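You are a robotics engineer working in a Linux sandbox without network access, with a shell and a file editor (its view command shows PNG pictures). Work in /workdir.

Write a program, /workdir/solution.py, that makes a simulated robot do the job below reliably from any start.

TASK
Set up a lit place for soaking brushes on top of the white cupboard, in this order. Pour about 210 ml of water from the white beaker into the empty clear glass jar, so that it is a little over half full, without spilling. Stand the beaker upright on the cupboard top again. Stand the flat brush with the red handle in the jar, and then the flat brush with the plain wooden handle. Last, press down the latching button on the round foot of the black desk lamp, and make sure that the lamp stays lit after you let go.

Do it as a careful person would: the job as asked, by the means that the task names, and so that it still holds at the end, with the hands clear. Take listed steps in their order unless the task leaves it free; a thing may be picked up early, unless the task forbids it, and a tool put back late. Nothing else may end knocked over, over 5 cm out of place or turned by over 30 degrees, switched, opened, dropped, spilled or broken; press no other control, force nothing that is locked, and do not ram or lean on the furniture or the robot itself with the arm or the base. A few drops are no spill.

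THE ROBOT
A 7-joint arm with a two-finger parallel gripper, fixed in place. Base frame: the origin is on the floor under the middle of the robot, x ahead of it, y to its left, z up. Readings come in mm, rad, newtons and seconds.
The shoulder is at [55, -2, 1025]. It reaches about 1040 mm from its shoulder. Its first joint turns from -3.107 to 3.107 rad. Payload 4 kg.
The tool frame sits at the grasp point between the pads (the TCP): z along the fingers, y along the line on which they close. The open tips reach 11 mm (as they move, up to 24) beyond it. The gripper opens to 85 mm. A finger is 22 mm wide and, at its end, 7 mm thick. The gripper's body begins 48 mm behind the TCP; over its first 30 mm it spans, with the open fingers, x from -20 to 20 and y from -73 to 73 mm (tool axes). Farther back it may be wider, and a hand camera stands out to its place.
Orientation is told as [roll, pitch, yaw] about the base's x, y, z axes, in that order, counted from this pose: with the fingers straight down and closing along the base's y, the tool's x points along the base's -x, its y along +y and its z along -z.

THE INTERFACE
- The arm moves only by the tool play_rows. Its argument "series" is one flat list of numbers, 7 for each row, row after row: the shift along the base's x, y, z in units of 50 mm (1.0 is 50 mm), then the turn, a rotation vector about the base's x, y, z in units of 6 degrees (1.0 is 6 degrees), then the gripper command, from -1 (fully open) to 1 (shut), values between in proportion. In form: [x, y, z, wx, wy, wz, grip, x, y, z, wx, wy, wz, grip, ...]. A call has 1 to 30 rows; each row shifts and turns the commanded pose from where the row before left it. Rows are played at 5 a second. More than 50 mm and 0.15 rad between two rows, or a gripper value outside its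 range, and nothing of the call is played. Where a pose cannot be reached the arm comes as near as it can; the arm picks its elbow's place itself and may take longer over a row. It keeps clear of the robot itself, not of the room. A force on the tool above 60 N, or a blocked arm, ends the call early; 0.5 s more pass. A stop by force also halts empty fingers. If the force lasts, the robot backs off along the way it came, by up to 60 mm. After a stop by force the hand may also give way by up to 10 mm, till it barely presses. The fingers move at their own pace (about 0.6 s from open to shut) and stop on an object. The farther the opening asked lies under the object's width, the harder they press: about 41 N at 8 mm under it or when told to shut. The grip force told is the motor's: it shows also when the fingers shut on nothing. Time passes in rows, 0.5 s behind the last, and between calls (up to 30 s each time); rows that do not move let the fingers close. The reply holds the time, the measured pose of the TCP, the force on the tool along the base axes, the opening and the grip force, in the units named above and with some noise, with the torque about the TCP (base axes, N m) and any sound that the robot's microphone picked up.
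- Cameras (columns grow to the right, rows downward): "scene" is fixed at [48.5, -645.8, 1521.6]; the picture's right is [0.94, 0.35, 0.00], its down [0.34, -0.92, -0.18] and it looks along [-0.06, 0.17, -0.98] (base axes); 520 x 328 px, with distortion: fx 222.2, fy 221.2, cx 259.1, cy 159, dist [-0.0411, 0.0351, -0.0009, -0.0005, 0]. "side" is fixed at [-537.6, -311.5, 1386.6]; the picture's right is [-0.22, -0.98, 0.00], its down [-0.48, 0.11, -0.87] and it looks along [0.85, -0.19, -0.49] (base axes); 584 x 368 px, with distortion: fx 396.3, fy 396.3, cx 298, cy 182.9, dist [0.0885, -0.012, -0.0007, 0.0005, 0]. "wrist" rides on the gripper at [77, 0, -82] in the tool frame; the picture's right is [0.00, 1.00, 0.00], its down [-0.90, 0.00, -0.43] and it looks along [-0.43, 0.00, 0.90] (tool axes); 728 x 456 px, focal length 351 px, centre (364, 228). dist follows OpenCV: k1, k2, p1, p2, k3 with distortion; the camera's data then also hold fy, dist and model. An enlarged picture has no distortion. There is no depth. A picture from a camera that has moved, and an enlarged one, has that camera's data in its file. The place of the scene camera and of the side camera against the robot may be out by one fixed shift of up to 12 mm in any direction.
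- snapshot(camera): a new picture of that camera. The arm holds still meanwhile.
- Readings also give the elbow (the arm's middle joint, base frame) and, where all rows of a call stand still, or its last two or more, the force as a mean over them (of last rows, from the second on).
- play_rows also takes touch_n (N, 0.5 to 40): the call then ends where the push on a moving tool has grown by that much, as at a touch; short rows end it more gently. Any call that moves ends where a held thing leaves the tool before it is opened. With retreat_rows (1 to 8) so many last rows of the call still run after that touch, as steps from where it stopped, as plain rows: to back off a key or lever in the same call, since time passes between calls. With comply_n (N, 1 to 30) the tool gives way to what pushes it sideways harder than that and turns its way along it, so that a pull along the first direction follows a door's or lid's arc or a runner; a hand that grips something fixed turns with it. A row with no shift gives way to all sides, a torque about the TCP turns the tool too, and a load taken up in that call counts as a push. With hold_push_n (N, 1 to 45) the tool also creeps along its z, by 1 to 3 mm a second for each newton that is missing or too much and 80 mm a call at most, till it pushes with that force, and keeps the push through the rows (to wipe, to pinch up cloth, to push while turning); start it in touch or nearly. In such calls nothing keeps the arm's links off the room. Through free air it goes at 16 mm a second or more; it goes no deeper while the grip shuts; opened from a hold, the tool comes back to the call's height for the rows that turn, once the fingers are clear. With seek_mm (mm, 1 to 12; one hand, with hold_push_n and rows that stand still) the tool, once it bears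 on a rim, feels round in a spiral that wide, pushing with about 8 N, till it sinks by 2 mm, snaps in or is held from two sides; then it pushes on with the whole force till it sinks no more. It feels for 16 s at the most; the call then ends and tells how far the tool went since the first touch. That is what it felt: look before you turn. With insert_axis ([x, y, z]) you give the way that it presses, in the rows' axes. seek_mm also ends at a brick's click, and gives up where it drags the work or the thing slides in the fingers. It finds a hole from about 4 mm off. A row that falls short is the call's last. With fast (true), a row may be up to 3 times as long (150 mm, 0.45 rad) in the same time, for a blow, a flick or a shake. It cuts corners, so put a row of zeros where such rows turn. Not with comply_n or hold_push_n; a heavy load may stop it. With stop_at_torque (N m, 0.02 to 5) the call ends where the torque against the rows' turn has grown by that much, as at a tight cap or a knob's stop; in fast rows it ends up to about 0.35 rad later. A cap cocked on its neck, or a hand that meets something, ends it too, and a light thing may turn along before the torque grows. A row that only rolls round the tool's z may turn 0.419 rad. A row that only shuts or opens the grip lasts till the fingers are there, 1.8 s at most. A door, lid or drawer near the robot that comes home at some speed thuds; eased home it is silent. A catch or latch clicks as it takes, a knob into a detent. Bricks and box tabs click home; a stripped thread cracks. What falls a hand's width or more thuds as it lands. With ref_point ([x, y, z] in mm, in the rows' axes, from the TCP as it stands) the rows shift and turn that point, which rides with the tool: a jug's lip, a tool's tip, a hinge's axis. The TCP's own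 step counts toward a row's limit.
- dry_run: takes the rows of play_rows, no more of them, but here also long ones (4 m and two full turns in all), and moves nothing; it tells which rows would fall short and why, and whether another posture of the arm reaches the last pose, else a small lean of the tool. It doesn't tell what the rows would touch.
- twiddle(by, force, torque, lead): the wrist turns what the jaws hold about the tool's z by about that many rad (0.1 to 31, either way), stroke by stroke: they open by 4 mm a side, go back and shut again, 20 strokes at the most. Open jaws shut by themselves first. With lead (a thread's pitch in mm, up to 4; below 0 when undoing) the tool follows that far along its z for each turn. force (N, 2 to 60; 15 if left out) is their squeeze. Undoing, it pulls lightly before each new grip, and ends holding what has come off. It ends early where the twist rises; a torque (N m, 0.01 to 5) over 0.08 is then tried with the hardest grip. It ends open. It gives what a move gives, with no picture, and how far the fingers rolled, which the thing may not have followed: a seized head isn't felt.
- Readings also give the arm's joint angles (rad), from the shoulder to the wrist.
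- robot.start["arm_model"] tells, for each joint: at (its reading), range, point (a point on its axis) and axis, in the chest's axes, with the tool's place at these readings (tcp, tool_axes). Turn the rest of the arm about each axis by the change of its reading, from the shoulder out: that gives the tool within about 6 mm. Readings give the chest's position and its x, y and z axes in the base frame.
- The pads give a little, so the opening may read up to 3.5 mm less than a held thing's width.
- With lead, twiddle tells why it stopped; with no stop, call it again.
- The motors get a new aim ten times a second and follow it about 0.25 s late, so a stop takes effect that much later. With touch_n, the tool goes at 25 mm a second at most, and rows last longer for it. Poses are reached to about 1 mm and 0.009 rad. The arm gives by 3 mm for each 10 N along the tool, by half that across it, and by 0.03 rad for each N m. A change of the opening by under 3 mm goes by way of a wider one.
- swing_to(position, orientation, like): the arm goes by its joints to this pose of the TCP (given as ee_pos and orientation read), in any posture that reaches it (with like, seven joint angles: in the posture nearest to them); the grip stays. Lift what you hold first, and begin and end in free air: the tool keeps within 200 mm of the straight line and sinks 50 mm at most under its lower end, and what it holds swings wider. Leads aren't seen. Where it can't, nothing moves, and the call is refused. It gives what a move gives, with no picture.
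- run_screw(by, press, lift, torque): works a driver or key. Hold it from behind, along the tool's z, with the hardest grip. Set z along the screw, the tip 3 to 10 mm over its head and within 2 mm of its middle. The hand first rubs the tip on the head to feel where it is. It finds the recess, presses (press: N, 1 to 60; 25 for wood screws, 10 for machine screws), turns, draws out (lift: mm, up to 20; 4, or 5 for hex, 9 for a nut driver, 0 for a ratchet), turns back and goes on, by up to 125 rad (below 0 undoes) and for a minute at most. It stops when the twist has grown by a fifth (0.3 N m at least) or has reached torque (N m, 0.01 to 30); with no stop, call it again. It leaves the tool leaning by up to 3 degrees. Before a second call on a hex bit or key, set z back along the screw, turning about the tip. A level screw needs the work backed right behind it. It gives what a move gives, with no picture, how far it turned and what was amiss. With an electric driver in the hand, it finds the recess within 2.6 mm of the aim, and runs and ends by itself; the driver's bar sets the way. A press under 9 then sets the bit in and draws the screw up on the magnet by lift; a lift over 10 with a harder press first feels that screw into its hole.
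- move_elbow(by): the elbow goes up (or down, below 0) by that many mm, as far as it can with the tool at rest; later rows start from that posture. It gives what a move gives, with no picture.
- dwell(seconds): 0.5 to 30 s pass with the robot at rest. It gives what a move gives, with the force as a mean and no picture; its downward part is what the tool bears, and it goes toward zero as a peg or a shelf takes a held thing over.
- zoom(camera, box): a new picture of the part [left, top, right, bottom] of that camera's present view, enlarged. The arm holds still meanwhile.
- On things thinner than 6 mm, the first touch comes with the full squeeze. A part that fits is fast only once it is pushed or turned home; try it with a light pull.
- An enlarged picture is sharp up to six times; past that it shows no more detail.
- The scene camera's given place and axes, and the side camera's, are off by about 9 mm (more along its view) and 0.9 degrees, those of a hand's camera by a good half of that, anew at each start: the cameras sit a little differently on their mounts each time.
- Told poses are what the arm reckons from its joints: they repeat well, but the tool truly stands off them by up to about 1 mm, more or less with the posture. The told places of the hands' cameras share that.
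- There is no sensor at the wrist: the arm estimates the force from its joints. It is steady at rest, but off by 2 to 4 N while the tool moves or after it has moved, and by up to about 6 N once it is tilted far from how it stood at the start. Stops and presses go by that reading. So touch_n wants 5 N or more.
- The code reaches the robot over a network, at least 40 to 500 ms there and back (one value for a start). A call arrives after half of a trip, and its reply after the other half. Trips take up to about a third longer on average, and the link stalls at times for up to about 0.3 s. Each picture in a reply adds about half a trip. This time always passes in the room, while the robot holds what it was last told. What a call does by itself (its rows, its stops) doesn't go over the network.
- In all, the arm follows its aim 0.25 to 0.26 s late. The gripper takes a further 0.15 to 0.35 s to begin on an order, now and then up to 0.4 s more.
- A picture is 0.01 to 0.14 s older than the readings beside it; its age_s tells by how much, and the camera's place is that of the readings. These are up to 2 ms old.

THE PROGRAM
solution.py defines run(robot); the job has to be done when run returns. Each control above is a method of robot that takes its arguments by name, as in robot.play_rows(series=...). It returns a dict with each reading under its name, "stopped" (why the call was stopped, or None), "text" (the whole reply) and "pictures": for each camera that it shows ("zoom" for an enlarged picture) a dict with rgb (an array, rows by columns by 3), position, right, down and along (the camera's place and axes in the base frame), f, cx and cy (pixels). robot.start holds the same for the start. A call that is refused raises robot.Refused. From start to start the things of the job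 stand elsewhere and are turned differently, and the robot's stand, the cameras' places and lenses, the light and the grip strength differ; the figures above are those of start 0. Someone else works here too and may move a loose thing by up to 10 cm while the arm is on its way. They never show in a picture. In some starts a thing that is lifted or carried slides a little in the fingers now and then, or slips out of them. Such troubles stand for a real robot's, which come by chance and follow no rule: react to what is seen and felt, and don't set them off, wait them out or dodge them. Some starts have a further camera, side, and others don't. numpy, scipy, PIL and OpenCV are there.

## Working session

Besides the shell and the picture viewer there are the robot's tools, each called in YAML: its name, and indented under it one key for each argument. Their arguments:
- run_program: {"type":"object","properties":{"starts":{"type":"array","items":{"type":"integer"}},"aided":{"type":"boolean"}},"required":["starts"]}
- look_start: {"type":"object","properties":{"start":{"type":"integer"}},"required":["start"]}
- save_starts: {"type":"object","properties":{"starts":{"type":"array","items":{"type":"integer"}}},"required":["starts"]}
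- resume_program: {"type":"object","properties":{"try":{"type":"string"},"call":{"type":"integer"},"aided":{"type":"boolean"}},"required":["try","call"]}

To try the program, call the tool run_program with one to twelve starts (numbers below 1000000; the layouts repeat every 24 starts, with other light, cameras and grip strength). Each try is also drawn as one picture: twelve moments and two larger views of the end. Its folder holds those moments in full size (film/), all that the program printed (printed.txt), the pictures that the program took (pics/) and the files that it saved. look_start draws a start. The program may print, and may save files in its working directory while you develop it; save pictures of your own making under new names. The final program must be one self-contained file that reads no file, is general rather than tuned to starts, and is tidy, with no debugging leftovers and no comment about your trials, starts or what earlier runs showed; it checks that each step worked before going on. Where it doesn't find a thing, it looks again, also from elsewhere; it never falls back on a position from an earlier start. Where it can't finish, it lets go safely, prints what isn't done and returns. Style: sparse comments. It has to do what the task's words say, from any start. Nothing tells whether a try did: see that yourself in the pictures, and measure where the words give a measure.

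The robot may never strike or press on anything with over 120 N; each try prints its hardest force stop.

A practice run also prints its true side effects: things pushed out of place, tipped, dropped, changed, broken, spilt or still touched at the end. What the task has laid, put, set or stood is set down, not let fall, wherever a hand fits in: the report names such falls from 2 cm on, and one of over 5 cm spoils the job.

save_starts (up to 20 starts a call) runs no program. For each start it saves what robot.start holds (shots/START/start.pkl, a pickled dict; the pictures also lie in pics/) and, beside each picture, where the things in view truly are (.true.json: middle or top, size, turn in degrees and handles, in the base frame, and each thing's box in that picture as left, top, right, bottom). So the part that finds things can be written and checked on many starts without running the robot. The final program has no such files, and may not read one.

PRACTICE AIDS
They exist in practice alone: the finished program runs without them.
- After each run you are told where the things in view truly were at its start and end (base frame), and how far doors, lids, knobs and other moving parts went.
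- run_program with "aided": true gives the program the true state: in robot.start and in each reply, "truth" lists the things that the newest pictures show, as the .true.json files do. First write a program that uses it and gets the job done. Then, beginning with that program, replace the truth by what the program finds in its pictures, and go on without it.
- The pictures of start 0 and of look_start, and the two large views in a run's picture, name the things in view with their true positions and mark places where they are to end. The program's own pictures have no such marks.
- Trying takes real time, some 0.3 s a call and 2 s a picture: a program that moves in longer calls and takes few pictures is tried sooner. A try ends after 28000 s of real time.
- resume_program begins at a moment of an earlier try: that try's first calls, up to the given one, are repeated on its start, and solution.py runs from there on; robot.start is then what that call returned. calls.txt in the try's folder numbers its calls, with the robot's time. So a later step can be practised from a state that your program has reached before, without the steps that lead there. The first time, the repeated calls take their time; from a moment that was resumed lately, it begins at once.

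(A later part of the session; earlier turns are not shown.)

```bash
cd /workdir/dev; cat s3_see.py
```

```text
# ---------------------------------------------------------------- seeing

def ramp(values, low, high):
    return np.clip((values - low) / (high - low), 0, 1)


def seen_mean(values, weights=1.0, least=0.0):
    """The mean along the last axis, where hidden values (nan) count as nought only if over 1 - least are hidden."""
    weights = np.broadcast_to(weights, values.shape)
    seen = np.where(np.isnan(values), 0, weights).sum(-1)
    return np.nansum(values * weights, -1) / np.maximum(seen, least * weights.sum(-1) + 1e-9)


def finger_outlines(opening):
    half, tip = opening / 2, finger_reach(opening)
    pad = [(half, tip - 1), (half + 10, tip - 1), (half + 17, tip - 40), (half, tip - 40)]
    link = [(half, tip - 42), (half + 18, tip - 42), (0.5 * half + 48, -54), (0.3 * half + 55, -70), (8, -70)]
    return [np.array([(x, side * y, z) for x in (-depth, depth) for y, z in outline])
            for outline, depth in ((pad, 11), (link, 18)) for side in (-1, 1)]


class View:
    """A picture and its camera. mount holds the camera's shift and turn from its told place, and may be refined later."""

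    def __init__(self, picture, mount=np.zeros(6), tool=None, opening=None):
        self.picture, self.mount, self.f = picture, mount, picture["f"]
        self.told = np.array(picture["position"]), np.stack([picture[k] for k in ("right", "down", "along")], 1)
        rgb = cv2.GaussianBlur(picture["rgb"].astype(np.float32), (0, 0), 0.6) + 4
        light, hues = np.log(rgb.mean(2)), np.log(rgb[..., :2] / rgb[..., 1:])
        pale = (light > np.median(light)) & (np.abs(hues).max(2) < 0.2)
        if pale.mean() > 0.01:
            hues -= np.median(hues[pale], 0)
        self.light = light - np.percentile(light, 85)
        self.red, self.yellow = hues[..., 0], hues[..., 1]
        self.grey = 1 - ramp(np.abs(hues).sum(2), 0.22, 0.4)
        self.colours = {"red": ramp(self.red - self.yellow, 0.15, 0.8),
                        "wood": ramp(self.yellow, 0.07, 0.36) * ramp(self.red, -0.05, 0.1) * ramp(self.red - self.yellow, 0.5, 0.25)}
        if opening is not None:
            self.hide(finger_outlines(opening), tool)

    def hide(self, solids, pose):
        """Blanks what lies behind convex solids, given by their corners in the axes of a pose."""
        hidden = np.zeros(self.light.shape, np.uint8)
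        for corners in solids:
            cv2.fillConvexPoly(hidden, cv2.convexHull(self.pixels(pose[0] + corners @ pose[1].T).astype(np.int32)), 1)
        for layer in (self.light, self.red, self.grey, *self.colours.values()):
            layer[cv2.dilate(hidden, np.ones((7, 7))) > 0] = np.nan

    def pose(self, mount=None):
        mount = self.mount if mount is None else mount
        return self.told[0] + self.told[1] @ mount[:3], self.told[1] @ turn(mount[3:])

    def pixel_size(self, point):
        return norm(point - self.told[0]) / self.f

    def pixels(self, points):
        position, axes = self.pose()
        local = (points - position) @ axes
        x, y = (local[..., k] / np.maximum(local[..., 2], 1.0) for k in (0, 1))
        if "dist" in self.picture:
            (k1, k2, p1, p2, k3), r = self.picture["dist"], x * x + y * y
            gain = np.where(r < 2.2, 1 + k1 * r + k2 * r ** 2 + k3 * r ** 3, 9)
            x, y = x * gain + 2 * p1 * x * y + p2 * (r + 2 * x * x), y * gain + p1 * (r + 2 * y * y) + 2 * p2 * x * y
        return np.stack([self.picture["cx"] + self.f * x, self.picture["cy"] + self.picture.get("fy", self.f) * y], -1)

    def on_plane(self, pixels, point, normal=UP, mount=None):
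        position, axes = self.pose(mount)
        rays = np.c_[(pixels - [self.picture["cx"], self.picture["cy"]]) / self.f, np.ones(len(pixels))] @ axes.T
        return position + rays * ((point - position) @ normal / (rays @ normal))[:, None]

    def aim(self):
        return self.on_plane(np.array([[self.picture["cx"], self.picture["cy"]]]), UP * TOP)[0]

    def sample(self, layers, points):
        rows, columns = np.moveaxis(self.pixels(points)[..., ::-1], -1, 0) - 0.5
        return [ndimage.map_coordinates(layer, [rows, columns], order=1, cval=np.nan) for layer in layers]


def find_front(views, shoulder):
    """The gap between the top and the doors: a thin dark line in white, with the robot and the floor on its outer side."""
    points = []
    for view in views:
        light = np.nan_to_num(view.light, nan=-3)
        around = ndimage.grey_closing(light, 5)
        line = (around - light > 0.07) & (around > -0.55) & (ndimage.minimum_filter(np.nan_to_num(view.grey), 3) > 0.5)
        pixels = np.argwhere(line)[:, ::-1] + 0.5
        found = view.on_plane(pixels, UP * TOP)
        points.append(found[(norm(found - view.told[0]) < 900) & ((found - view.told[0]) @ view.told[1][:, 2] > 0)])
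    points, lines = np.vstack(points), []
    for out in heading(np.arange(0, 360, 0.5)):
        votes = ndimage.uniform_filter1d(np.histogram((shoulder - points) @ out, np.arange(100, 600, 2))[0] * 1.0, 2)
        lines.append((votes.max(), 100 + 2 * votes.argmax(), out))
    best = (0.0, None)
    for _, offset, out in sorted(lines, key=lambda line: -line[0])[:60]:
        middle = at_height(shoulder, TOP) - out * offset
        for width in (4, 2.5, 2):
            near = points[np.abs((points - middle) @ out) < width]
            if len(near) < 30:
                break
            middle = near.mean(0)
            way = np.linalg.svd(near - middle, full_matrices=False)[2][0]
            out = np.cross(UP, way) * np.sign(np.cross(UP, way) @ out)
        else:
            along = np.unique(np.round((near - middle) @ way / 10)) * 10
            spots = middle + way * along[:, None, None] + out * np.array([-25, -60, -200, 130, 200])[:, None]
            white = np.concatenate([grey * ramp(light, -0.9, -0.6) for grey, light in
                                    (view.sample((view.grey, view.light), spots) for view in views)])
            inner, outer = seen_mean(white[:, :3].ravel()), seen_mean(1 - white[:, 3:].ravel())
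            mark = 10 * len(along) * ramp(inner, 0.4, 0.8) * ramp(outer, 0.3, 0.7)
            if mark > max(best[0], 130):
                best = mark, (middle, out)
    return best[1]


class Ring(NamedTuple):
    """A round feature: a dark "band", a "step" from dark inside to white outside, or an "edge" of either sense."""
    kind: str
    radius: float
    height: float
    spread: float
    contrast: float
    least_share: float = 0.5
    darkest: float = -9.0

    def widened(self, pixel_size):
        return self._replace(spread=max(self.spread, pixel_size * (2.0 if self.kind == "band" else 1.0)))

    def strength(self, at):
        """at(r) gives the lightness and the greyness r mm outside the feature."""
        (inner, _), (outer, grey) = at(-self.spread), at(self.spread)
        if self.kind == "band":
            return (np.minimum(inner, outer) - at(0)[0]) / self.contrast
        if self.kind == "edge":
            return np.abs(outer - inner) / self.contrast
        return (outer - inner) * grey * (at(-4 * self.spread)[0] > self.darkest) / self.contrast

    def strength_along(self, view, centre, ways, radius):
        return self.strength(lambda by: view.sample((view.light, view.grey), centre + ways * (radius + by)))


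RINGS = {"jar": Ring("band", 37.4, JAR_HEIGHT, 2.6, 0.45, least_share=0.38), "foot": Ring("step", FOOT_RADIUS - 1, 12, 5.0, 0.9),
         "beaker": Ring("step", BEAKER_IN, BEAKER_HEIGHT, 1.1, 0.12, least_share=0.62, darkest=-1.35)}
HELD_RIM = Ring("step", BEAKER_IN, BEAKER_HEIGHT, 0.6, 0.035)


def search_ring(view, ring, middle, axes, spans):
    """The best place and radius for a ring within a level rectangle, and the share of the ring that shows there."""
    middle = at_height(middle, TOP + ring.height)
    ring = ring.widened(max(1.15 * (view.told[0][2] - middle[2]), 120) / view.f)
    cell, radii = ring.spread / (1.25 if ring.spread < 2 else 2.5), ring.radius * np.linspace(0.95, 1.05, 5)
    pad = int(radii[-1] / cell) + 2
    a, b = (np.arange(-int(span / cell) - pad, int(span / cell) + pad + 1) * cell for span in spans)
    layers = view.sample((view.light, view.grey), middle + a[:, None, None] * axes[0] + b[None, :, None] * axes[1])
    total, count = np.zeros((2, len(radii), len(a) - 2 * pad, len(b) - 2 * pad), np.float32)
    for way in heading(np.arange(0, 360, 7.5))[:, :2] / cell:
        strength = ring.strength(lambda by: [np.roll(layer, -np.round(way * by).astype(int), (0, 1)) for layer in layers])
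        seen, strength = np.isfinite(strength), np.nan_to_num(np.clip(strength, -0.3, 1))
        for k, (i, j) in enumerate(np.round(pad + way * radii[:, None]).astype(int)):
            window = np.s_[i:i + total.shape[1], j:j + total.shape[2]]
            total[k] += strength[window]
            count[k] += seen[window]
    share = total / np.maximum(count, 32)
    k, i, j = np.unravel_index(share.argmax(), share.shape)
    return middle + a[i + pad] * axes[0] + b[j + pad] * axes[1], radii[k], share.max()


def ring_edges(view, ring, centre, ways, reach):
    """The pixels at which the ring's edge shows within reach of where it is expected, one for each way out at most."""
    ring, radii = ring.widened(0.9 * view.pixel_size(centre)), ring.radius + np.linspace(-reach, reach, 41)
    strength = np.nan_to_num(ring.strength_along(view, centre, ways[:, None], radii[:, None]))
    peak, where = strength.max(1, keepdims=True), strength.argmax(1)[:, None]
    weight = np.maximum(strength - 0.6 * peak, 0) * (np.abs(radii - radii[where]) < 1.5 * ring.spread)
    good = (peak[:, 0] > 0.5) & (np.abs(where[:, 0] - 20) < 19)
    return view.pixels(centre + ways[good] * (weight[good] @ radii / weight[good].sum(1))[:, None])


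def circle_through(points):
    flat = points[:, :2] - points[0, :2]
    x, y, c = np.linalg.lstsq(np.c_[2 * flat, np.ones(len(flat))], (flat ** 2).sum(1), rcond=None)[0]
    return points[0] + [x, y, 0], np.sqrt(c + x * x + y * y)


def trace_ring(view, ring, centre, radius):
    """The edge pixels of a level ring that has been found roughly, or None."""
    size = view.pixel_size(centre)
    for reach in (2.2, 1.6):
        pixels = ring_edges(view, ring._replace(radius=radius), centre, heading(np.arange(0, 360, 4)), max(reach * size, reach, ring.spread))
        for width in (2.5, 1.5, 0.9):
            if len(pixels) < 36:
                return None
            points = view.on_plane(pixels, centre)
            centre, radius = circle_through(points)
            pixels = pixels[np.abs(norm(points - centre) - radius) < width * max(size, 0.6, ring.spread / 4)]
    return pixels if len(pixels) >= 36 and abs(radius / ring.radius - 1) < 0.08 else None


def ring_shows(view, ring, place):
    """Whether the ring is where it is expected, judged by as little of it as is in view."""
    centre, radii = at_height(place, TOP + ring.height), ring.radius + np.linspace(-2, 2, 9)[:, None]
    strength = ring.widened(view.pixel_size(centre)).strength_along(view, centre, heading(np.arange(0, 360, 3))[:, None], radii)
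    strength = strength[np.isfinite(strength).all(1)]
    return len(strength) >= 4 and (strength.max(1) > 0.5).mean() > 0.8


def ring_place(view, ring, pixels, mount=None):
    centre, radius = circle_through(view.on_plane(pixels, UP * (TOP + ring.height), mount=mount))
    return at_height(centre, TOP), radius - ring.radius


def fit_mount(series):
    """The camera's offset with which the sightings (view, ring, pixels) of each series agree best."""
    def errors(x):
        found = [x[:3] / 4.5, x[3:6] / 0.008, x[6:] / 0.3]
        for sightings, oversize in zip(series, x[6:]):
            places, radii = (np.array(v) for v in zip(*(ring_place(*sighting, x[:6]) for sighting in sightings)))
            doubt = np.array([view.pixel_size(places[0]) * (90 / len(pixels)) ** 2 for view, _, pixels in sightings])
            weight = 1 / np.hypot(0.5, 0.4 * doubt)
            found += [((places - weight ** 2 @ places / (weight ** 2).sum()) * weight[:, None])[:, :2].ravel(),
                      (radii - oversize) / np.hypot(0.1, 0.2 * doubt)]
        return np.concatenate(found)

    return least_squares(errors, np.zeros(6 + len(series)), loss="soft_l1", f_scale=2.0, x_scale="jac").x[:6]


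def beaker_radius(height):
    return BEAKER_IN - BEAKER_TAPER * (BEAKER_HEIGHT - height)


def water_ml(name, height):
    if name == "jar":
        return np.pi * JAR_IN ** 2 * (height - JAR_FLOOR) / 1000
    return np.pi * beaker_radius((height + BEAKER_FLOOR) / 2) ** 2 * (height - BEAKER_FLOOR) / 1000


def water_level(view, name, place):
    """The height of the water's bluish edge on the inner wall, as seen through the mouth, or None."""
    rim = RINGS[name].height
    heights = np.arange(8, rim - 2, 0.25)
    radii = (beaker_radius(heights) if name == "beaker" else np.full(len(heights), JAR_IN)) - 0.4
    wall = place + UP * heights[:, None, None] + heading(np.arange(0, 360, 4)) * radii[:, None, None]
    camera = view.pose()[0]
    mouth = wall + (camera - wall) * ((TOP + rim - wall[..., 2]) / (camera[2] - wall[..., 2]))[..., None]
    red = np.where(norm(level(mouth - place)) < radii[-1] - 2, view.sample([view.red], wall)[0], np.nan)
    step = red[16:] - red[:-16]
    rise = seen_mean(np.clip(step, -0.02, 0.06), least=0.2) + 0.1 * seen_mean(np.clip(step, -0.15, 0.15), least=0.2)
    best = rise.argmax()
    near = slice(max(best - 16, 0), best + 17)
    weight = np.maximum(rise[near] - 0.6 * rise[best], 0)
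    return weight @ heights[8:-8][near] / weight.sum() if rise[best] > 0.018 else None


def beaker_in_hand(view, tool, held):
    """The pose in the tool's axes at which the held beaker's rim shows near the expected one, or None."""
    rim, axes = carried(tool, held)
    pinch, ways = rim - axes @ [46, 0, 8], heading(np.arange(-140, 141, 4))

    def posed(x):
        R = turn_about(axes[:, 0], x[..., 3])
        return pinch + x[..., :3] @ axes.T + R @ (rim - pinch), R @ axes

    def errors(x):
        centre, R = posed(x)
        return np.r_[(norm(view.on_plane(pixels, centre, R[:, 2]) - centre) - HELD_RIM.radius) / 0.3, x / doubt]

    doubt = np.array([1.0, 2.5, 2.5, 4.0])
    x = np.stack(grid((-1, 0, 1), np.arange(-6, 7), np.arange(-12, 4), np.arange(-18, 19, 1.5)), 1)
    centres, R = posed(x)
    inner, outer = (np.clip(ring.strength_along(view, centres[:, None], ways[::2] @ R.swapaxes(1, 2), ring.radius), -0.3, 1)
                    for ring in (HELD_RIM, Ring("edge", BEAKER_OUT + 0.5, BEAKER_HEIGHT, 1.0, 0.06)))
    x = x[np.argmax(seen_mean(inner + outer, least=0.5) - 0.1 * np.log1p(((x / doubt) ** 2).sum(1)))]
    for _ in range(2):
        centre, R = posed(x)
        pixels = ring_edges(view, HELD_RIM, centre, ways @ R.T, 1.1)
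        fit = least_squares(errors, x, loss="soft_l1")
        x = fit.x
    return relative(tool, posed(x)) if (np.abs(fit.fun[:-4]) < 1).sum() >= 20 else None


def climb(score, x, steps, rounds=5):
    """The best point near x, by ever finer grids; score takes a batch of points."""
    tries = np.stack(grid(*[(-1, -0.5, 0, 0.5, 1) if len(x) < 4 else (-1, 0, 1)] * len(x)), 1) * steps
    for k in range(rounds):
        marks = score(x + tries * 0.6 ** k)
        x = x + tries[marks.argmax()] * 0.6 ** k
    return x, marks.max()


def brush_contrasts(view, name, tips, axes, lowest=68):
    """For a batch of brushes, how the colour drops across the handle's sides, end and neck, and the bristles' root."""
    z = np.r_[BRUSH_LENGTH, 60, 29, np.linspace(lowest, 194, 14)]
    radius = np.interp(z, (60, 125, BRUSH_LENGTH), (4.9, 5.9, 3.3))[:, None]
    middle, axes = tips[:, None] + axes[:, None] * z[:, None], axes[:, None]
    ray = unit(middle - view.pose()[0])
    side = unit(np.cross(axes, ray))
    ahead, near, edge = np.cross(ray, side), np.cross(axes, side) * radius, side * radius

    def drop(colour, points, ways):
        gaps = ways[:, :, None] * np.array([0.8, 1.8, 3.2])[:, None]
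        inside, outside = view.sample([view.colours[colour]], points[:, :, None] + np.stack([-gaps, gaps]))[0]
        return (inside - outside).reshape(len(tips), -1)

    def across(colour, k, sense, rise, half):
        return drop(colour, (middle + rise * near)[:, k, None] + side[:, k, None] * [[-half], [half]], sense * ahead[:, k, None])

    sides = np.hstack([drop(name, (middle + sense * edge)[:, 3:], sense * side[:, 3:]) for sense in (-1, 1)])
    return (sides, across(name, 0, 1, np.sign(dot(axes, ray))[..., None], 0.8), across(name, 1, -1, 1.05, 1.0),
            across("wood", 2, 1, 1.05, 5.0))


def weighed(parts, weights, hidden=0.25):
    return sum(weight * np.nan_to_num(part, nan=hidden).mean(1) for part, weight in zip(parts, weights))


def lying_brush(middle, way):
    return middle + way * BRUSH_LENGTH / 2 + UP * BRUSH_THICKNESS / 2, frame(-way, UP)


def brush_middle(brush):
    return brush[0] + brush[1][:, 2] * BRUSH_LENGTH / 2


def lying_contrasts(view, name, x):
    tips, R = lying_brush(np.c_[x[:, :2], np.full(len(x), TOP)], heading(x[:, 2]))
    return brush_contrasts(view, name, tips, R[..., 2])


def fit_lying(view, name, middle, way, shifts):
    """The best pose of a lying brush along a line, its mark, and how well its sides, end, neck and root show."""
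    def score(x):
        return weighed(lying_contrasts(view, name, x), (0.46, 0.18, 0.18, 0.18))

    x = np.c_[(middle + way * shifts[:, None])[:, :2], np.full(len(shifts), np.degrees(np.arctan2(way[1], way[0])))]
    x, mark = climb(score, x[score(x).argmax()], [2.0, 2.0, 1.5])
    shown = [seen_mean(part[0], least=0.4) for part in lying_contrasts(view, name, x[None])]
    return lying_brush(at_height(x, TOP), heading(x[2])), mark, shown


def search_brush(view, name, middle, axes, spans):
    """The best pose for a lying brush within a level rectangle, its mark, and whether the way it points is plain."""
    a, b = (np.arange(-span, span, 1.5) for span in spans)
    spots = at_height(middle, TOP + BRUSH_THICKNESS / 2) + a[:, None, None] * axes[0] + b[None, :, None] * axes[1]
    coloured = view.sample([view.colours[name]], spots)[0] > 0.45
    parts, count = ndimage.label(coloured & ~ndimage.maximum_filter(ndimage.minimum_filter(coloured, 14), 20))
    best = None, 0.0, False
    for k in np.argsort(-np.bincount(parts.ravel(), minlength=count + 1)[1:])[:8]:
        points = spots[parts == k + 1]
        centre = points.mean(0)
        way = np.linalg.svd(points - centre, full_matrices=False)[2][0]
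        if len(points) < 50 or np.ptp((points - centre) @ way) < 30:
            continue
        fits = [fit_lying(view, name, centre, sense * way, np.arange(-40, 100, 2.0)) for sense in (-1, 1)]
        (_, other, _), (pose, mark, (sides, end, neck, root)) = sorted(fits, key=lambda fit: fit[1])
        if mark > max(best[1], 0.33) and sides > 0.35:
            best = pose, mark, min(neck, max(root, end)) > 0.35 and mark > other + 0.04
    return best


def brush_in_hand(view, tool, name, held):
    """The held brush's pose in the tool's axes; it may have slid along the pads and turned between them."""
    tip, axes = carried(tool, held)
    pinch = tip + axes[:, 2] * (axes[:, 2] @ (tool[0] + tool[1][:, 2] * 17 - tip))

    def posed(x):
        R = turn_about(tool[1][:, 1], x[:, 1]) @ axes
        return pinch + R[..., 2] * (x[:, :1] - norm(pinch - tip)) + x[:, 2:] @ tool[1].T[1:], R

    def score(x):
        tips, R = posed(x)
        unlikely = 0.02 * np.log1p(((x / [3, 3, 1, 3]) ** 2).sum(1))
        return weighed(brush_contrasts(view, name, tips, R[..., 2]), (0.35, 0.25, 0.25, 0.15), 0) - unlikely

    x = np.stack(grid(np.arange(-30, 31, 2.0), np.arange(-40, 41, 1.0), [0], (-12, -6, 0)), 1)
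    x, mark = climb(score, x[score(x).argmax()], [1.5, 1.0, 1.0, 2.0], 7)
    return relative(tool, [v[0] for v in posed(x[None])]), mark


def search_standing(views, name, jar):
    """The ends of the brush that stands in the jar, and its mark."""
    def line(x):
        tips = jar + np.c_[x[:, :2], np.full(len(x), JAR_FLOOR)]
        return tips, unit(jar + np.c_[x[:, 2:], np.full(len(x), JAR_HEIGHT)] - tips)

    def score(x):
        outside = np.maximum(np.maximum(norm(x[:, :2]), norm(x[:, 2:])) - (JAR_IN - 2), 0)
        return np.mean([weighed(brush_contrasts(view, name, *line(x), 115)[:2], (0.75, 0.25), 0.15) for view in views], 0) - 0.03 * outside

    disc = np.stack(grid(*[np.arange(-32, 33, 4.0)] * 2), 1)
    disc = disc[norm(disc) < JAR_IN - 2]
    x = np.hstack([disc[index] for index in grid(np.flatnonzero((disc % 8 == 0).all(1)), np.arange(len(disc)))])
    tips, axes = line(x)
    points, rough = tips[:, None] + axes[:, None] * np.r_[np.linspace(115, 192, 8), 215, 230][:, None], 0
    for view in views:
        colour = np.nan_to_num(view.colours[name])
        thin = colour - ndimage.grey_opening(colour, int(24 / view.pixel_size(jar + UP * 150)))
        rough = rough + np.nan_to_num(view.sample([ndimage.gaussian_filter(thin, 5)], points)[0]) @ np.r_[np.ones(8), -1, -1]
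    x, mark = max((climb(score, x[k], [4, 4, 2.5, 2.5], 7) for k in np.argsort(-rough)[:12]), key=lambda found: found[1])
    tips, axes = line(x[None])
    return (tips[0], tips[0] + axes[0] * BRUSH_LENGTH), mark


def search_button(view, foot):
    """The top of the button, as the roundest small outline on the lamp's foot, and how far it outdoes the next best."""
    steps = np.arange(-84, 84.1, 0.4)
    offsets = np.stack(np.meshgrid(steps, steps, [BUTTON_HEIGHT], indexing="ij"), -1)[:, :, 0]
    flat = view.sample([view.light], foot + offsets)[0]
    slope = np.dot(np.stack(np.gradient(ndimage.gaussian_filter(flat, 1.0)), -1), [1, 1j])
    grain = 2.5 * np.nanmedian(np.abs(slope)) + 1e-3
    reach = np.dot(offsets[180:241, 180:241, :2], [1, 1j])
    ring = np.exp(-((np.abs(reach) - BUTTON_RADIUS) / 0.7) ** 2 - 2j * np.angle(reach))
    roundness = fftconvolve(np.nan_to_num(slope ** 2 / (np.abs(slope) ** 2 + grain ** 2)), ring, "same").real / np.abs(ring).sum()
    roundness[np.abs(norm(level(offsets)) - 52) > 22] = 0
    best = offsets[np.unravel_index(roundness.argmax(), roundness.shape)]
    return foot + best, roundness.max() - roundness[norm(offsets - best) > 2.5 * BUTTON_RADIUS].max()


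def brightening(before, after):
    """By how much the lamp's warm light has grown between two views from the same place."""
    return np.log(after.picture["rgb"][..., 0].mean() / before.picture["rgb"][..., 0].mean())
```

```bash
cd /workdir/dev; cat s4_plans.py; cat trace.py; cat build.sh
```

```text
# ---------------------------------------------------------------- motions
# A thing has a pose like the tool's. The beaker: middle of the rim, z up its axis, x to the pouring lip.
# A brush: end of the bristles, z along the handle, x out of the flat side that lay uppermost.

PINCH_OPENING, BRUSH_OPENING, CARRY = 42.0, 30.0, 125.0


def relative(tool, thing):
    back = np.swapaxes(tool[1], -1, -2)
    return apply(back, thing[0] - tool[0]), back @ thing[1]


def carried(tool, held):
    return tool[0] + apply(tool[1], held[0]), tool[1] @ held[1]


def holding(thing, held):
    R = thing[1] @ np.swapaxes(held[1], -1, -2)
    return thing[0] - apply(R, held[0]), R


def backed(pose, mm):
    return shifted(pose, -mm * pose[1][..., 2])


def allowed(gap, least, plenty, weight=1.0):
    return np.where(gap < least, -np.inf, weight * (np.minimum(gap, plenty) - plenty))


def in_reach(arm, poses):
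    model = arm.kinematics
    far = np.array([norm(p - R[..., 2] * model.hand - model.shoulder) for p, R in poses])
    return np.where((far.min(0) > 275) & (far.max(0) < model.upper + model.fore - 6), 0, -np.inf)


def beaker_balls():
    ring = heading(np.arange(0, 360, 20))
    return np.vstack([np.c_[ring * (r - 3) - UP * z, np.full(len(ring), 3)]
                      for z, r in ((2, BEAKER_OUT), (40, 46.5), (80, 45), (BEAKER_HEIGHT - 3, 43.5))])


def brush_balls(width):
    head = [(0, y * (width / 2 - 5), z, 5) for y in (-1, 0, 1) for z in (5, 18, 31, 44, 57)]
    return np.array(head + [(0, 0, z, 6) for z in np.linspace(70, BRUSH_LENGTH - 5, 11)])


def plan_look(arm, target, distance, slant, skip=(), unlike=(), like=None, facing=None, beam=25):
    """A posture from which the hand's camera sees the target above the fingers."""
    room = arm.room
    tilt, azimuth, roll, scale = grid(np.clip(slant + np.array([0, -12, 12, 26]), 2, 75), np.arange(0, 360, 30),
                                      np.arange(0, 360, 30), (1.0, 1.25))
    sight = tipped(-UP, heading(azimuth), tilt)
    R = frame(sight, heading(roll)) @ turn_about([0, 1, 0], CAMERA_TILT - 13)
    camera = target - sight * (distance * scale)[:, None]
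    pose = camera - R @ CAMERA_AT, R
    ray = target - sight[:, None] * np.linspace(60, distance, 8)[:, None]
    merit = (allowed(room.gap([pose], arm.balls()), 15, 40) + in_reach(arm, [pose]) - 0.5 * np.abs(tilt - slant) - 40 * (scale - 1)
             - np.maximum(beam - room.distance(ray, skip + ("top",)).min(1), 0) + 3 * dot(R[..., 0], -room.out)
             - 0.2 * arm.overhang(*pose))
    if like is not None:
        merit -= 15 * norm(turn_between(arm.kinematics.forward(like[None])[1], R))
    if facing is not None:
        merit += 25 * dot(heading(roll), facing)
    for other in unlike:
        merit -= 25 * np.maximum(1.4 - norm(turn_between(other, R)), 0)
    found = arm.choose([pose], merit, near=like)
    return found and found[1]


def beaker_grip(place, azimuth, side, lean):
    """The pinch on the wall opposite the lip, and the pose that this gives the beaker."""
    lip = -heading(azimuth)
    ahead = side[..., None] * np.cross(UP, lip)
    rim = place + UP * BEAKER_HEIGHT + 0 * lip
    return (rim - 46 * lip - 12 * UP, frame(tipped(-UP, ahead, lean), ahead)), (rim, frame(UP, lip))


def sagged(grip, beaker):
    """The beaker's pose once it hangs from the pinch."""
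    sag = turn_about(beaker[1][:, 1], 2.3)
    return grip[0] + sag @ (beaker[0] - grip[0]) + 2 * unit(level(grip[1][:, 0])) - beaker[1][:, 0], sag @ beaker[1]


def brimming_tilt(ml):
    """The tilt at which so much water stands level with the beaker's lip."""
    tilts, z = np.arange(89.0, 5, -1), np.arange(BEAKER_FLOOR + 0.5, BEAKER_HEIGHT)[:, None]
    radius = beaker_radius(z)
    wet = np.arccos(np.clip((BEAKER_IN - (BEAKER_HEIGHT - z) / np.tan(np.radians(tilts))) / radius, -1, 1))
    return np.interp(ml, (radius ** 2 * (wet - np.sin(wet) * np.cos(wet))).sum(0) / 1000, tilts)


def over_jar(mouth, way, beyond, tilt, clear=4.0):
    """The tilted beaker, as low as it can be over the jar with its lip so far beyond the middle."""
    R = frame(tipped(UP, way, tilt), way)
    rise = min(BEAKER_HEIGHT * np.cos(np.radians(tilt)), (JAR_OUT + beyond) * np.tan(np.radians(88 - tilt)))
    return mouth + way * beyond + UP * (rise + clear) - R[..., 0] * BEAKER_OUT, R


def way_to_jar(mouth, way, side, ready):
    """From beside the jar, where the camera sees it past the beaker, to just short of pouring."""
    beside = mouth - 120 * side[..., None] * np.cross(UP, way) + UP * (CARRY + BEAKER_HEIGHT - JAR_HEIGHT), frame(UP, way)
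    return [beside] + [over_jar(mouth, way, beyond, ready * part, clear)
                       for beyond, part, clear in ((8, 0.25, 28), (8, 0.62, 24), (8, 0.88, 14), (8, 1.0, 4))]


def pouring(mouth, way, onset, end):
    """One pose a row. The flow begins and ends briskly, since a trickle runs back along the outer wall."""
    jump = min(13.0, 0.6 * (end - onset))
    rows = [(8, onset - 1), (8, onset + 0.35 * jump), (6, onset + 0.77 * jump), (3, onset + jump)]
    rows += [(0, tilt) for tilt in np.linspace(onset + jump, end, max(2, round((end - onset - jump) / 1.8) + 1))[1:]]
    return [over_jar(mouth, way, *row) for row in rows + [(3, end - 7), (8, end - 13), (14, end - 15)]]


def pour_merits(arm, mouth, way, side, held):
    room = arm.room
    beakers = way_to_jar(mouth, way, side, 43.0) + [over_jar(mouth, way, 0, tilt) for tilt in (60.0, 76.0)]
    tools = [holding(beaker, held) for beaker in beakers]
    merit = (allowed(room.gap(tools, hand_balls(8), ("beaker",)), 5, 25, 1.5) + in_reach(arm, tools)
             + allowed(room.gap(beakers, beaker_balls(), ("beaker", "jar")), 3, 10, 3) - 1.6 * norm(level(mouth - room.places["jar"])))
    return [tools[k] for k in (0, 1, 4, 6)], merit


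def pour_options(room, *more):
    azimuth, offset, *more = grid(np.arange(0, 360, 10), (0, 4, 8, 12), *more)
    return room.places["jar"] + UP * JAR_HEIGHT + room.out * offset[:, None], azimuth, *more


def plan_pour(arm, held, side):
    mouth, azimuth = pour_options(arm.room)
    way = heading(azimuth)
    found = arm.choose(*pour_merits(arm, mouth, way, np.full(len(way), side), held), from_here=True)
    return found and (mouth[found[0]] - arm.room.places["jar"], way[found[0]])


def way_to_beaker(grip):
    return [shifted(backed(grip, 55), UP * 60), backed(grip, 55), grip, shifted(grip, UP * CARRY)]


def plan_beaker(arm):
    """A pinch from which the pouring can follow without letting go."""
    room = arm.room
    mouth, pour_azimuth, side, lean = pour_options(room, (-1, 1), (25, 35))
    held = relative(*beaker_grip(room.places["beaker"], pour_azimuth + 180, side, lean))
    pour_keys, pour_merit = pour_merits(arm, mouth, heading(pour_azimuth), side, held)
    best_offset = pour_merit.reshape(36, 4, 4).max(1, keepdims=True).repeat(4, 1).ravel()
    index, swing = grid(np.flatnonzero(np.isfinite(pour_merit) & (pour_merit == best_offset)), (0, -30, 30, -60, 60, -100, 100))
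    options = pour_azimuth[index] + 180 + swing, side[index], lean[index]
    keys = way_to_beaker(beaker_grip(room.places["beaker"], *options)[0])
    merit = (pour_merit[index] + allowed(room.gap(keys, whole_hand(PINCH_OPENING), ("beaker",)), 5, 25, 1.5)
             + in_reach(arm, keys) - 0.04 * np.abs(swing) - 0.2 * (lean[index] - 25))
    found = arm.choose(keys + picked(pour_keys, index), merit)
    return found and ([v[found[0]] for v in options], *found[1:])


def free_spots(room, home, held, brushes):
    """Shifts from the beaker's first place, none towards the near end of the top, at which it can be set down."""
    along, out = grid((0, 30, 60), (0, -30, 30, -60, 60, -110, 110))
    shifts = room.along * along[:, None] + room.out * out[:, None]
    places = home[0] + shifts, np.broadcast_to(home[1], (len(shifts), 3, 3))
    free = np.min([room.gap([places], beaker_balls(), ("beaker", "top")), lying_gap(places[0], brushes) - BEAKER_OUT,
                   room.gap(way_to_beaker(holding(places, held)), whole_hand(PINCH_OPENING), ("beaker",)),
                   dot(room.front - places[0], room.out) - 40], 0)
    return shifts[np.argsort(norm(shifts) + 30 * np.maximum(2 - free, 0))[:4]]


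def brush_grip(brush, at, lean, roll, side):
    """Pads across the brush so far from its tip, with their lowest corner just over the top."""
    way = -brush[1][..., 2]
    R = turn_about(way, roll) @ frame(tipped(-UP, way, lean), -side[..., None] * way)
    ends = brush[0] - way * at[..., None] + UP * (1.5 - BRUSH_THICKNESS / 2)
    rise = 11 * np.abs(R[..., 2, 0]) + 13 * np.abs(R[..., 2, 1])
    return ends + UP * rise[..., None] - R[..., 2] * finger_reach(11), R


def way_to_brush(grip):
    return [shifted(backed(grip, 70), UP * 60), backed(grip, 45), grip, shifted(grip, UP * 30), shifted(backed(grip, 30), UP * 130)]


def brush_grip_merits(arm, keys):
    room = arm.room
    return (allowed(room.gap(keys, hand_balls(BRUSH_OPENING)), 4, 15, 2) + in_reach(arm, keys)
            + allowed(room.gap(keys, finger_balls(BRUSH_OPENING), ("top",)), 3, 10, 2))


def standing_brush(jar, azimuth, lean, inset, twist, width):
    """The tip on the jar's floor and the handle inset from the rim; twist turns the flat side from the leaning way."""
    way = heading(azimuth)
    R = frame(tipped(UP, way, lean), heading(azimuth + twist))
    foot = JAR_IN - inset - (JAR_HEIGHT - JAR_FLOOR) * np.tan(np.radians(lean))
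    rise = JAR_FLOOR + BRUSH_THICKNESS / 2 * np.abs(R[..., 2, 0]) + width / 2 * np.abs(R[..., 2, 1])
    return jar + way * foot[..., None] + UP * rise[..., None], R


def way_into_jar(jar, brush, held):
    down, way = holding(brush, held), unit(level(brush[1][..., 2]))
    entry = way * np.maximum(dot(jar - brush[0], way), 0)[..., None]
    return [shifted(down, entry + UP * (JAR_HEIGHT + 30)), shifted(down, entry + UP * (JAR_HEIGHT - 15)), down,
            backed(down, 45), shifted(backed(down, 70), UP * 60)]


def standing_options(arm, held, width, leans, insets):
    room, jar, balls = arm.room, arm.room.places["jar"], brush_balls(width)
    *options, twist, back = grid(np.arange(0, 360, 15), leans, insets, (0, -22, 22, -45, 45), (0, 180))
    options.append(twist + back)
    brush = standing_brush(jar, *options, width)
    keys = way_into_jar(jar, brush, held)
    points = brush[0][:, None] + balls[:, :3] @ brush[1].swapaxes(1, 2)
    inside = (JAR_IN - norm(level(points - jar)) - balls[:, 3])[:, balls[:, 2] < 60].min(1)
    brushes = [carried(key, held) for key in keys[:3]]
    merit = (allowed(room.gap(keys, whole_hand(BRUSH_OPENING)), 4, 20, 1.5) + in_reach(arm, keys) + allowed(inside, 2, 6, 3)
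             + allowed(room.gap(brushes, balls, ("jar", "top", "standing")), 3, 12, 1.5) - 0.15 * np.abs(twist))
    for tip, end in room.standing:
        passed = points[:, None] + UP * np.arange(0, JAR_HEIGHT + 30, 12)[:, None, None]
        gaps = np.minimum(segment_distance(passed, tip, end) - 6, segment_distance(passed, tip, tip + 0.26 * (end - tip)) - 12)
        merit += allowed((gaps - balls[:, 3]).min((1, 2)), -9, 4, 3)
    return options, keys, merit


def plan_standing(arm, held, width, blocked=()):
    """The first brush is leant as it will come to rest; the second goes in steeply beside it."""
    room = arm.room
    options, keys, merit = standing_options(arm, held, width, (4,), (9, 13, 17))
    if not room.standing:
        second = np.maximum(merit.reshape(24, -1).max(1), -40)
        beside = np.max([np.roll(second, k) for k in (-7, -6, -5, 5, 6, 7)], 0)
        options, keys, merit = standing_options(arm, held, width, (28, 20, 12), (9,))
        at_rest = room.from_wall(room.places["jar"] + heading(options[0]) * 92)
        merit += beside[options[0] // 15] + 0.5 * (options[1] - 28) + 0.3 * np.minimum(at_rest, 0)
    for azimuth in blocked:
        merit -= 40 * ramp(dot(heading(options[0]), heading(azimuth)), 0.5, 1)
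    found = arm.choose(keys, merit)
    return found and ([v[found[0]] for v in options], *found[1:])


def lying_gap(points, others):
    """Free space between points and the brushes that lie about."""
    return np.min([np.full(points.shape[:-1], 99.0)] + [
        segment_distance(level(points), level(p), level(p + R[:, 2] * length)) - half
        for p, R in others for length, half in ((60, 15), (BRUSH_LENGTH, 7))], 0)


def brush_grip_options(arm, brush, others, *options):
    keys = way_to_brush(brush_grip(brush, *options))
    p, R = keys[2]
    pads = p[:, None] + finger_balls(BRUSH_OPENING)[[0, 3, 6, 9], :3] @ R.swapaxes(1, 2)
    return keys, brush_grip_merits(arm, keys) + allowed(lying_gap(pads, others).min(1) - 5, 1, 8, 2) - 1.2 * np.abs(options[2])


def plan_brush(arm, brush, others, width):
    """A grip from which the camera sees the handle's end and neck, and the brush can be stood in the jar."""
    best = (-50, None)
    for lean, spots in ((20, (150, 140, 160, 130)), (30, (150, 140, 160, 130)), (12, (140, 130))):
        options = grid(spots, (lean,), (0, -8, 8), (1,))
        keys, merit = brush_grip_options(arm, brush, others, *options)
        merit += -0.6 * abs(lean - 22) - 0.3 * np.abs(options[0] - 150)
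        found = merit.max() > best[0] and arm.choose(keys, merit)
        if found and found[2] > best[0]:
            chosen = [v[found[0]] for v in options]
            then = plan_standing(arm, relative(brush_grip(brush, *chosen), brush), width)
            mark = then and found[2] + max(then[2], -25)
            if then and mark > best[0]:
                best = mark, (chosen, found[1], mark)
    return best[1]


def plan_relay(arm, brush, others, width):
    """For a brush that lies awkwardly: any grip on it, and a better place to lay it."""
    room = arm.room
    ends = [dot(room.places[name] - room.front, room.along) for name in ("beaker", "jar", "foot")]
    along, back, azimuth = grid(np.arange(min(ends) + 100, max(ends), 40), np.arange(60, 380, 40), np.arange(0, 360, 20))
    places = lying_brush(room.front + room.along * along[:, None] - room.out * back[:, None], heading(azimuth))
    points = places[0][:, None] + places[1][:, None, :, 2] * np.linspace(0, BRUSH_LENGTH, 9)[:, None]
    free = np.min([room.distance(points, ("top",)) - 12, lying_gap(points, others), dot(room.front - points, room.out)], 0).min(1)
    usual = [np.full(len(free), v) for v in (150, 20, 0, 1)]
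    liking = (allowed(free, 22, 40) + brush_grip_options(arm, places, others, *usual)[1]
              - 0.04 * norm(points[:, 4] - brush[0] - brush[1][:, 2] * 100) - 2 * norm(turn_between(brush[1], places[1])))
    options = grid((85, 75, 100, 120, 140), (0, -15, 15, -30, 30, -45), (0, -8, 8), (1, -1))
    keys, merit = brush_grip_options(arm, brush, others, *options)
    keys, merit = keys[:4], merit - 0.15 * np.abs(options[0] - 85) - 0.25 * np.abs(options[1])
    held = relative(keys[2], brush)
    for i in np.argsort(-liking)[:40]:
        place = places[0][i], places[1][i]
        if not np.isfinite(liking[i]):
            break
        carry = way_to_lay(keys[3], holding(place, held))
        clear = room.gap([carried(pose, held) for pose in subdivide([keys[3]] + carry[:2], 40, 0.25)], brush_balls(width), ("top",))
        more = brush_grip_options(arm, place, others, *options)[1] + allowed(clear, min(room.gap([brush], brush_balls(width), ("top",)) - 1, 8), 8)
        found = arm.choose(keys + carry, merit + more + allowed(room.gap(subdivide([keys[3]] + carry, 40, 0.25), hand_balls(12)), 4, 15))
        then = found and plan_brush(arm, place, others, width)
        if then and then[2] > -38:
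            return [v[found[0]] for v in options], found[1], place
    return None


def way_to_lay(lifted, down):
    towards = unit(level(down[0] - lifted[0])) * np.minimum(norm(level(down[0] - lifted[0])), 45)[..., None]
    return [shifted(lifted, towards + UP * 10), shifted(down, UP * 40), down]


def way_to_button(button, azimuth, lean):
    ahead = heading(azimuth)
    R = frame(tipped(-UP, ahead, lean), ahead)
    touch = button - R[..., 2] * finger_reach(0) + R[..., 0] * 9, R
    return [shifted(backed(touch, 60), UP * 20), shifted(touch, UP * 12), shifted(touch, -UP * 4)]


def plan_button(arm, button):
    options = azimuth, lean = grid(np.arange(0, 360, 15), (15, 22, 30, 38))
    keys = way_to_button(button, *options)
    merit = allowed(arm.room.gap(keys, hand_balls(0)), 6, 25, 1.5) + in_reach(arm, keys) - 0.5 * lean
    found = arm.choose(keys, merit)
    return found and ([v[found[0]] for v in options], *found[1:])


# ---- development trace
import pickle as _pickle, time as _time, traceback as _tb
np.set_printoptions(precision=2, suppress=True, linewidth=220)
_out, _log, _state = open('out.txt', 'w'), [], {'T': {}, 'stack': [], 'clock': 0, 'calls': 0}
def _fmt(v):
    if isinstance(v, View): return 'V%d' % [e[1] is v.picture for e in _log].index(True) if any(e[1] is v.picture for e in _log) else 'V'
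    if isinstance(v, np.ndarray): return 'R' if v.shape == (3, 3) else str(v.round(2)) if v.size < 10 else f'<{v.shape}>'
    if isinstance(v, (float, np.floating)): return '%.2f' % v
    if isinstance(v, Ring): return v.kind + str(int(v.radius))
    if isinstance(v, (list, tuple)): return '(' + ','.join(_fmt(x) for x in v[:5]) + ')'
    if isinstance(v, (str, int, bool, np.integer, np.bool_, type(None))): return str(v)
    return '.'
def _say(*a): print('%5.0f' % _state['clock'], ' ' * len(_state['stack']) + ' '.join(map(str, a)), file=_out, flush=True)
def _wrap(f, name, brief):
    def g(*a, **k):
        args = ' '.join(x for x in (_fmt(v) for v in a) if x != '.')
        if not brief: _say('>', name, args[:90]); _state['stack'].append(name)
        t = _time.process_time()
        try: r = f(*a, **k)
        except Exception as e:
            _say('!', name, repr(e)); raise
        finally:
            if not brief: _state['stack'].pop()
        t = _time.process_time() - t
        if brief or r is not None: _say('=', name, args[:22] if brief else '', '->', _fmt(r), '%.1fs' % t if t > 1 else '')
        return r
    return g
for _n in 'find_front search_ring ring_place_ ring_shows fit_mount water_level search_brush brush_in_hand beaker_in_hand search_standing search_button brightening plan_beaker plan_pour plan_brush plan_relay plan_button'.split():
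    if _n in globals(): globals()[_n] = _wrap(globals()[_n], _n, True)
for _c, _ns in ((Eye, 'sweep find survey water_in standing find_button find_cupboard'), (Job, 'recover fill_jar take_beaker pour set_beaker_down stand_brush fetch pick lay insert press_button check_jar put_brush_back')):
    for _n in _ns.split():
        if hasattr(_c, _n): setattr(_c, _n, _wrap(getattr(_c, _n), _n, False))
_NAMES = {'beaker': 'white beaker', 'jar': 'water jar', 'red': 'red flat brush', 'wood': 'wooden paste brush'}
_spot = Eye.spot
def _spot2(s, name, views, anywhere=False):
    ok = _spot(s, name, views, anywhere); t = _state['T'].get(_NAMES.get(name))
    _say('spot', name, ok, _fmt(s.middle(name)), 'err ' + _fmt((s.middle(name) - t['centre'])[:2].round(1)) if ok and t else '')
    return ok
Eye.spot = _spot2
class _Robot:
    def __init__(s, r):
        s.r, s.start, s.Refused = r, r.start, r.Refused; s.note(r.start)
    def note(s, rep):
        for t in rep.get('truth', []):
            k = t['name'] + ('_top' if 'top' in t else ''); old = _state['T'].get(k)
            if old and k in _NAMES.values() and norm(np.subtract(t['centre'], old['centre'])) > 6: _say('TRUTH', k, old['centre'], '->', t['centre'], t.get('yaw'), t.get('tilt'))
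            _state['T'][k] = t
    def __getattr__(s, n):
        def f(**k):
            _state['calls'] += 1
            try: rep = getattr(s.r, n)(**k)
            except s.Refused as e: _say('REFUSED', n, e); raise
            _state['clock'] = rep.get('clock', _state['clock'])
            if n in ('snapshot', 'zoom'):
                s.note(rep); j = _state['job']
                _log.append(('/'.join(_state['stack'][-2:]), list(rep['pictures'].values())[0], dict(_state['T']), j.arm.measured, j.arm.opening, j.held, j.eye.mount.copy()))
                _say('pic', len(_log) - 1, 'call', _state['calls'])
            elif rep['stopped'] or 'heard' in rep['text'] or 'touch_n' in k or (n == 'play_rows' and len(k['series']) == 7):
                _say(n, 'call', _state['calls'], 'at', np.array(rep['ee_pos']), 'F', rep['contact_force'], 'op', rep['opening'], rep['stopped'] or '', *[l for l in rep['text'].splitlines() if 'heard' in l])
            return rep
        return f
_init = Job.__init__
def _init2(s, robot): _state['job'] = s; _init(s, robot)
Job.__init__ = _init2
_run = run
def run(robot):
    try: _run(_Robot(robot))
    except Exception: print(_tb.format_exc()[-900:]); _say(_tb.format_exc())
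    _pickle.dump(_log, open('log.pkl', 'wb'))
#!/bin/bash
cd /workdir/dev
cat s1_kin.py s2_arm.py s3_see.py s4_plans.py s5_job.py $1 > ../solution.py
python3 -m pyflakes ../solution.py 2>/dev/null | head; python3 -c "import ast;ast.parse(open('/workdir/solution.py').read())"; wc -l ../solution.py
```

```bash
cd /workdir/runs/018_start124; sed -n 150,162p calls.txt | cut -c1-600; grep -n -A12 "call 157 " out.txt | cut -c1-400
```

```text
150 283.1 s swing_to
151 283.1 s snapshot
152 284.4 s play_rows
153 288.2 s swing_to
154 288.3 s snapshot
155 291.9 s play_rows
156 295.4 s play_rows
157 297.6 s play_rows
158 299.1 s dwell
159 300.3 s play_rows
160 302.5 s swing_to
161 305.4 s swing_to
162 308.7 s swing_to
278:  295  play_rows call 157 at [ 600.5 -557.7  848.3] F [-1.7, 0.8, 9.7] op 0.0  heard: click
279-  298  ! press_button Failed('the arm was stopped on its way')
280-  298 > recover 
281-  300  play_rows call 160 at [ 578.6 -558.6  919.1] F [0.7, -0.6, -0.5] op 30.1 
282-  300 > press_button 1
283-  300  > find_button 
284-  300   > find foot 280 25
285-  309    pic 38 call 164
286-  309    = search_ring V38 step84 [ 648.42 -5 -> ([ 648.42 -585.25  812.  ],86.10,0.86) 
287-  309    spot foot True [ 649.34 -587.68  812.  ] 
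288-  309   = find  -> V38 
289-  309   = search_button V38 [ 649.34 -587.68   -> ([ 602.54 -557.28  825.  ],0.21) 
290-  315   pic 39 call 167
```

```bash
cd /workdir/runs/018_start126; grep -v -E "search_ring|= find |> find |pic " out.txt | cut -c1-260 | grep -B14 -A8 "Failed" | head -80; echo ------; cd ../018_start122;  grep -v -E "search_ring|= find |> find |pic " out.txt | cut -c1-330 | grep -B14 -A22 "Failed" | head -80
```

```text
  131    = search_brush V19 red [ 680.57 -157. -> (([ 678.71 -156.02  805.  ],R),0.89,True) 
  131    spot red True [608.06 -85.26 805.  ] err [ 0.1 -0.3]
  131   = search_brush V19 wood [ 645.67 -192 -> (([505.17 -55.74 805.  ],R),0.75,True) 
  131   spot wood True [ 577.74 -124.54  805.  ] err [-0.3  0.5]
  131   = plan_brush ([ 678.71 -156.02  805 -> ((150,20,0,1),[0.11 0.38 0.   1.77 0.38 0.81 2.01],-13.25) 
  131   > pick red (150,20,0,1) [0.11 0.38 0.   1.77 0.38 0.81 2.01]
  134    play_rows call 57 at [ 565.3  -60.4 1010.4] F [2.2, 1.4, 2.4] op 30.4 
  150    play_rows call 62 at [565.4 -43.6 834.7] F [3.1, 0.9, 2.2] op 30.4 
  153    play_rows call 63 at [566.  -43.1 825.9] F [0.9, 1.9, 2.5] op 30.4 stopped in row 9: the force on the tool changed by as much as was asked; the commanded pose now lies on the row's line, as far along as the tool got
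  154    play_rows call 64 at [565.9 -43.5 828. ] F [0.7, 1.1, 0.0] op 30.4 
  155    play_rows call 65 at [565.9 -43.5 827.9] F [1.0, 1.4, 0.3] op 9.7 
  160  > insert red
  166    REFUSED swing_to it found no way there; nothing moved
  170    play_rows call 71 at [ 700.  -309.2 1095.1] F [1.8, 0.4, 1.6] op 0.0 stopped in row 16: the held thing left the tool; the commanded pose is now the measured one heard: thud
  170    ! find Failed('the arm was stopped on its way')
  170   ! insert Failed('the arm was stopped on its way')
  170  > recover 
  174   play_rows call 73 at [ 700.  -309.2 1094.9] F [1.1, 1.1, 2.4] op 29.9 
  174  > fetch red
  179    TRUTH red flat brush [608.0, -85.0, 805.0] -> [558.0, -273.0, 806.0] -6.0 180
  179    = search_brush V21 red [ 680.42 -157. -> (([ 657.11 -283.31  805.  ],R),0.90,True) 
  179    spot red True [ 557.63 -273.1   805.  ] err [-0.4 -0.1]
  182    = search_brush V22 red [ 561.32 -276. -> (([ 657.11 -282.72  805.  ],R),0.86,True) 
  182    spot red True [ 557.62 -272.63  805.  ] err [-0.4  0.4]
------
  136    play_rows call 68 at [ 472.1 -531.3  826. ] F [-0.2, 0.1, 3.0] op 30.0 
  140    TRUTH red flat brush [504.0, -543.0, 805.0] -> [471.0, -516.0, 805.0] -80.0 4
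  140    = search_brush V21 red [ 471.98 -492. -> (([ 489.52 -614.72  805.  ],R),0.86,True) 
  140    spot red True [ 471.17 -516.42  805.  ] err [ 0.2 -0.4]
  140   = search_brush V21 wood [ 273.22 -492 -> (([ 281.32 -489.22  805.  ],R),0.63,True) 
  140   spot wood True [ 273.22 -588.89  805.  ] err [0.2 1.1]
  140   = plan_brush ([ 489.52 -614.72  805 -> ((150,20,0,1),[-0.72  0.55  0.    1.48  0.28  0.85  2.32],-10.27) 
  140   > pick red (150,20,0,1) [-0.72  0.55  0.    1.48  0.28  0.85  2.32]
  142    play_rows call 72 at [ 471.6 -487.5 1014. ] F [-1.0, -0.2, -0.5] op 30.0 
  154    TRUTH red flat brush [471.0, -516.0, 805.0] -> [485.0, -535.0, 805.0] -78.0 1
  156    play_rows call 77 at [ 467.3 -463.5  835.5] F [-1.0, 0.0, 1.5] op 30.0 
  159    play_rows call 78 at [ 467.3 -463.5  825.8] F [-0.4, -0.6, 2.5] op 30.0 stopped in row 10: the force on the tool changed by as much as was asked; the commanded pose now lies on the row's line, as far along as the tool got
  159    play_rows call 79 at [ 467.3 -463.6  828. ] F [-0.6, -0.7, -1.0] op 30.0 
  160    play_rows call 80 at [ 467.3 -463.6  828. ] F [-0.4, -0.7, -1.0] op 0.0 
  160    ! pick Failed('the fingers have missed the red brush')
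  160   ! fetch Failed('the fingers have missed the red brush')
  160  > recover 
  163   play_rows call 82 at [ 467.3 -463.6  828. ] F [-0.5, -1.1, -0.3] op 30.0 
  166  > fetch red
  173    TRUTH red flat brush [485.0, -535.0, 805.0] -> [516.0, -578.0, 805.0] -74.0 3
  173    = search_brush V23 red [ 471.14 -492. -> (([ 542.76 -674.14  805.  ],R),0.68,False) 
  173    spot red False [ 471.17 -516.42  805.  ] 
  179    = search_brush V24 red [ 471.14 -492. -> (([ 542.48 -673.08  805.  ],R),0.79,True) 
  179    spot red True [ 515.42 -576.81  805.  ] err [-0.6  1.2]
  180    = search_brush V25 red [ 515.31 -492. -> (([ 542.29 -673.28  805.  ],R),0.82,True) 
  180    spot red True [ 515.3 -577.   805. ] err [-0.7  1. ]
  180   = search_brush V25 wood [ 273.1  -492 -> (None,0.00,False) 
  180   spot wood False [ 273.22 -588.89  805.  ] 
  180   = plan_brush ([ 542.29 -673.28  805 -> ((150,30,0,1),[-0.71  0.6   0.    1.49 -2.68 -0.66 -0.9 ],-20.82) 
  180   > pick red (150,30,0,1) [-0.71  0.6   0.    1.49 -2.68 -0.66 -0.9 ]
  182    play_rows call 90 at [ 400.1 -544.2 1079.4] F [-0.5, -1.8, -0.6] op 30.0 
  194    play_rows call 95 at [ 498.1 -510.5  835.1] F [-0.4, -1.0, -0.1] op 30.0 
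  197    play_rows call 96 at [ 497.9 -510.9  825.4] F [-0.7, -2.4, 1.9] op 30.0 stopped in row 10: the force on the tool changed by as much as was asked; the commanded pose now lies on the row's line, as far along as the tool got
  197    play_rows call 97 at [ 497.7 -511.   826.5] F [-0.2, -2.7, 1.2] op 30.0 
  199    play_rows call 98 at [ 497.7 -511.   826.6] F [-0.1, -2.3, 1.8] op 9.6 
  203  > insert red
  210    TRUTH red flat brush [516.0, -578.0, 805.0] -> [213.0, -359.0, 996.0] 29.0 63
  210    spot jar True [  95.37 -425.25  895.  ] err [0.4 0.7]
```

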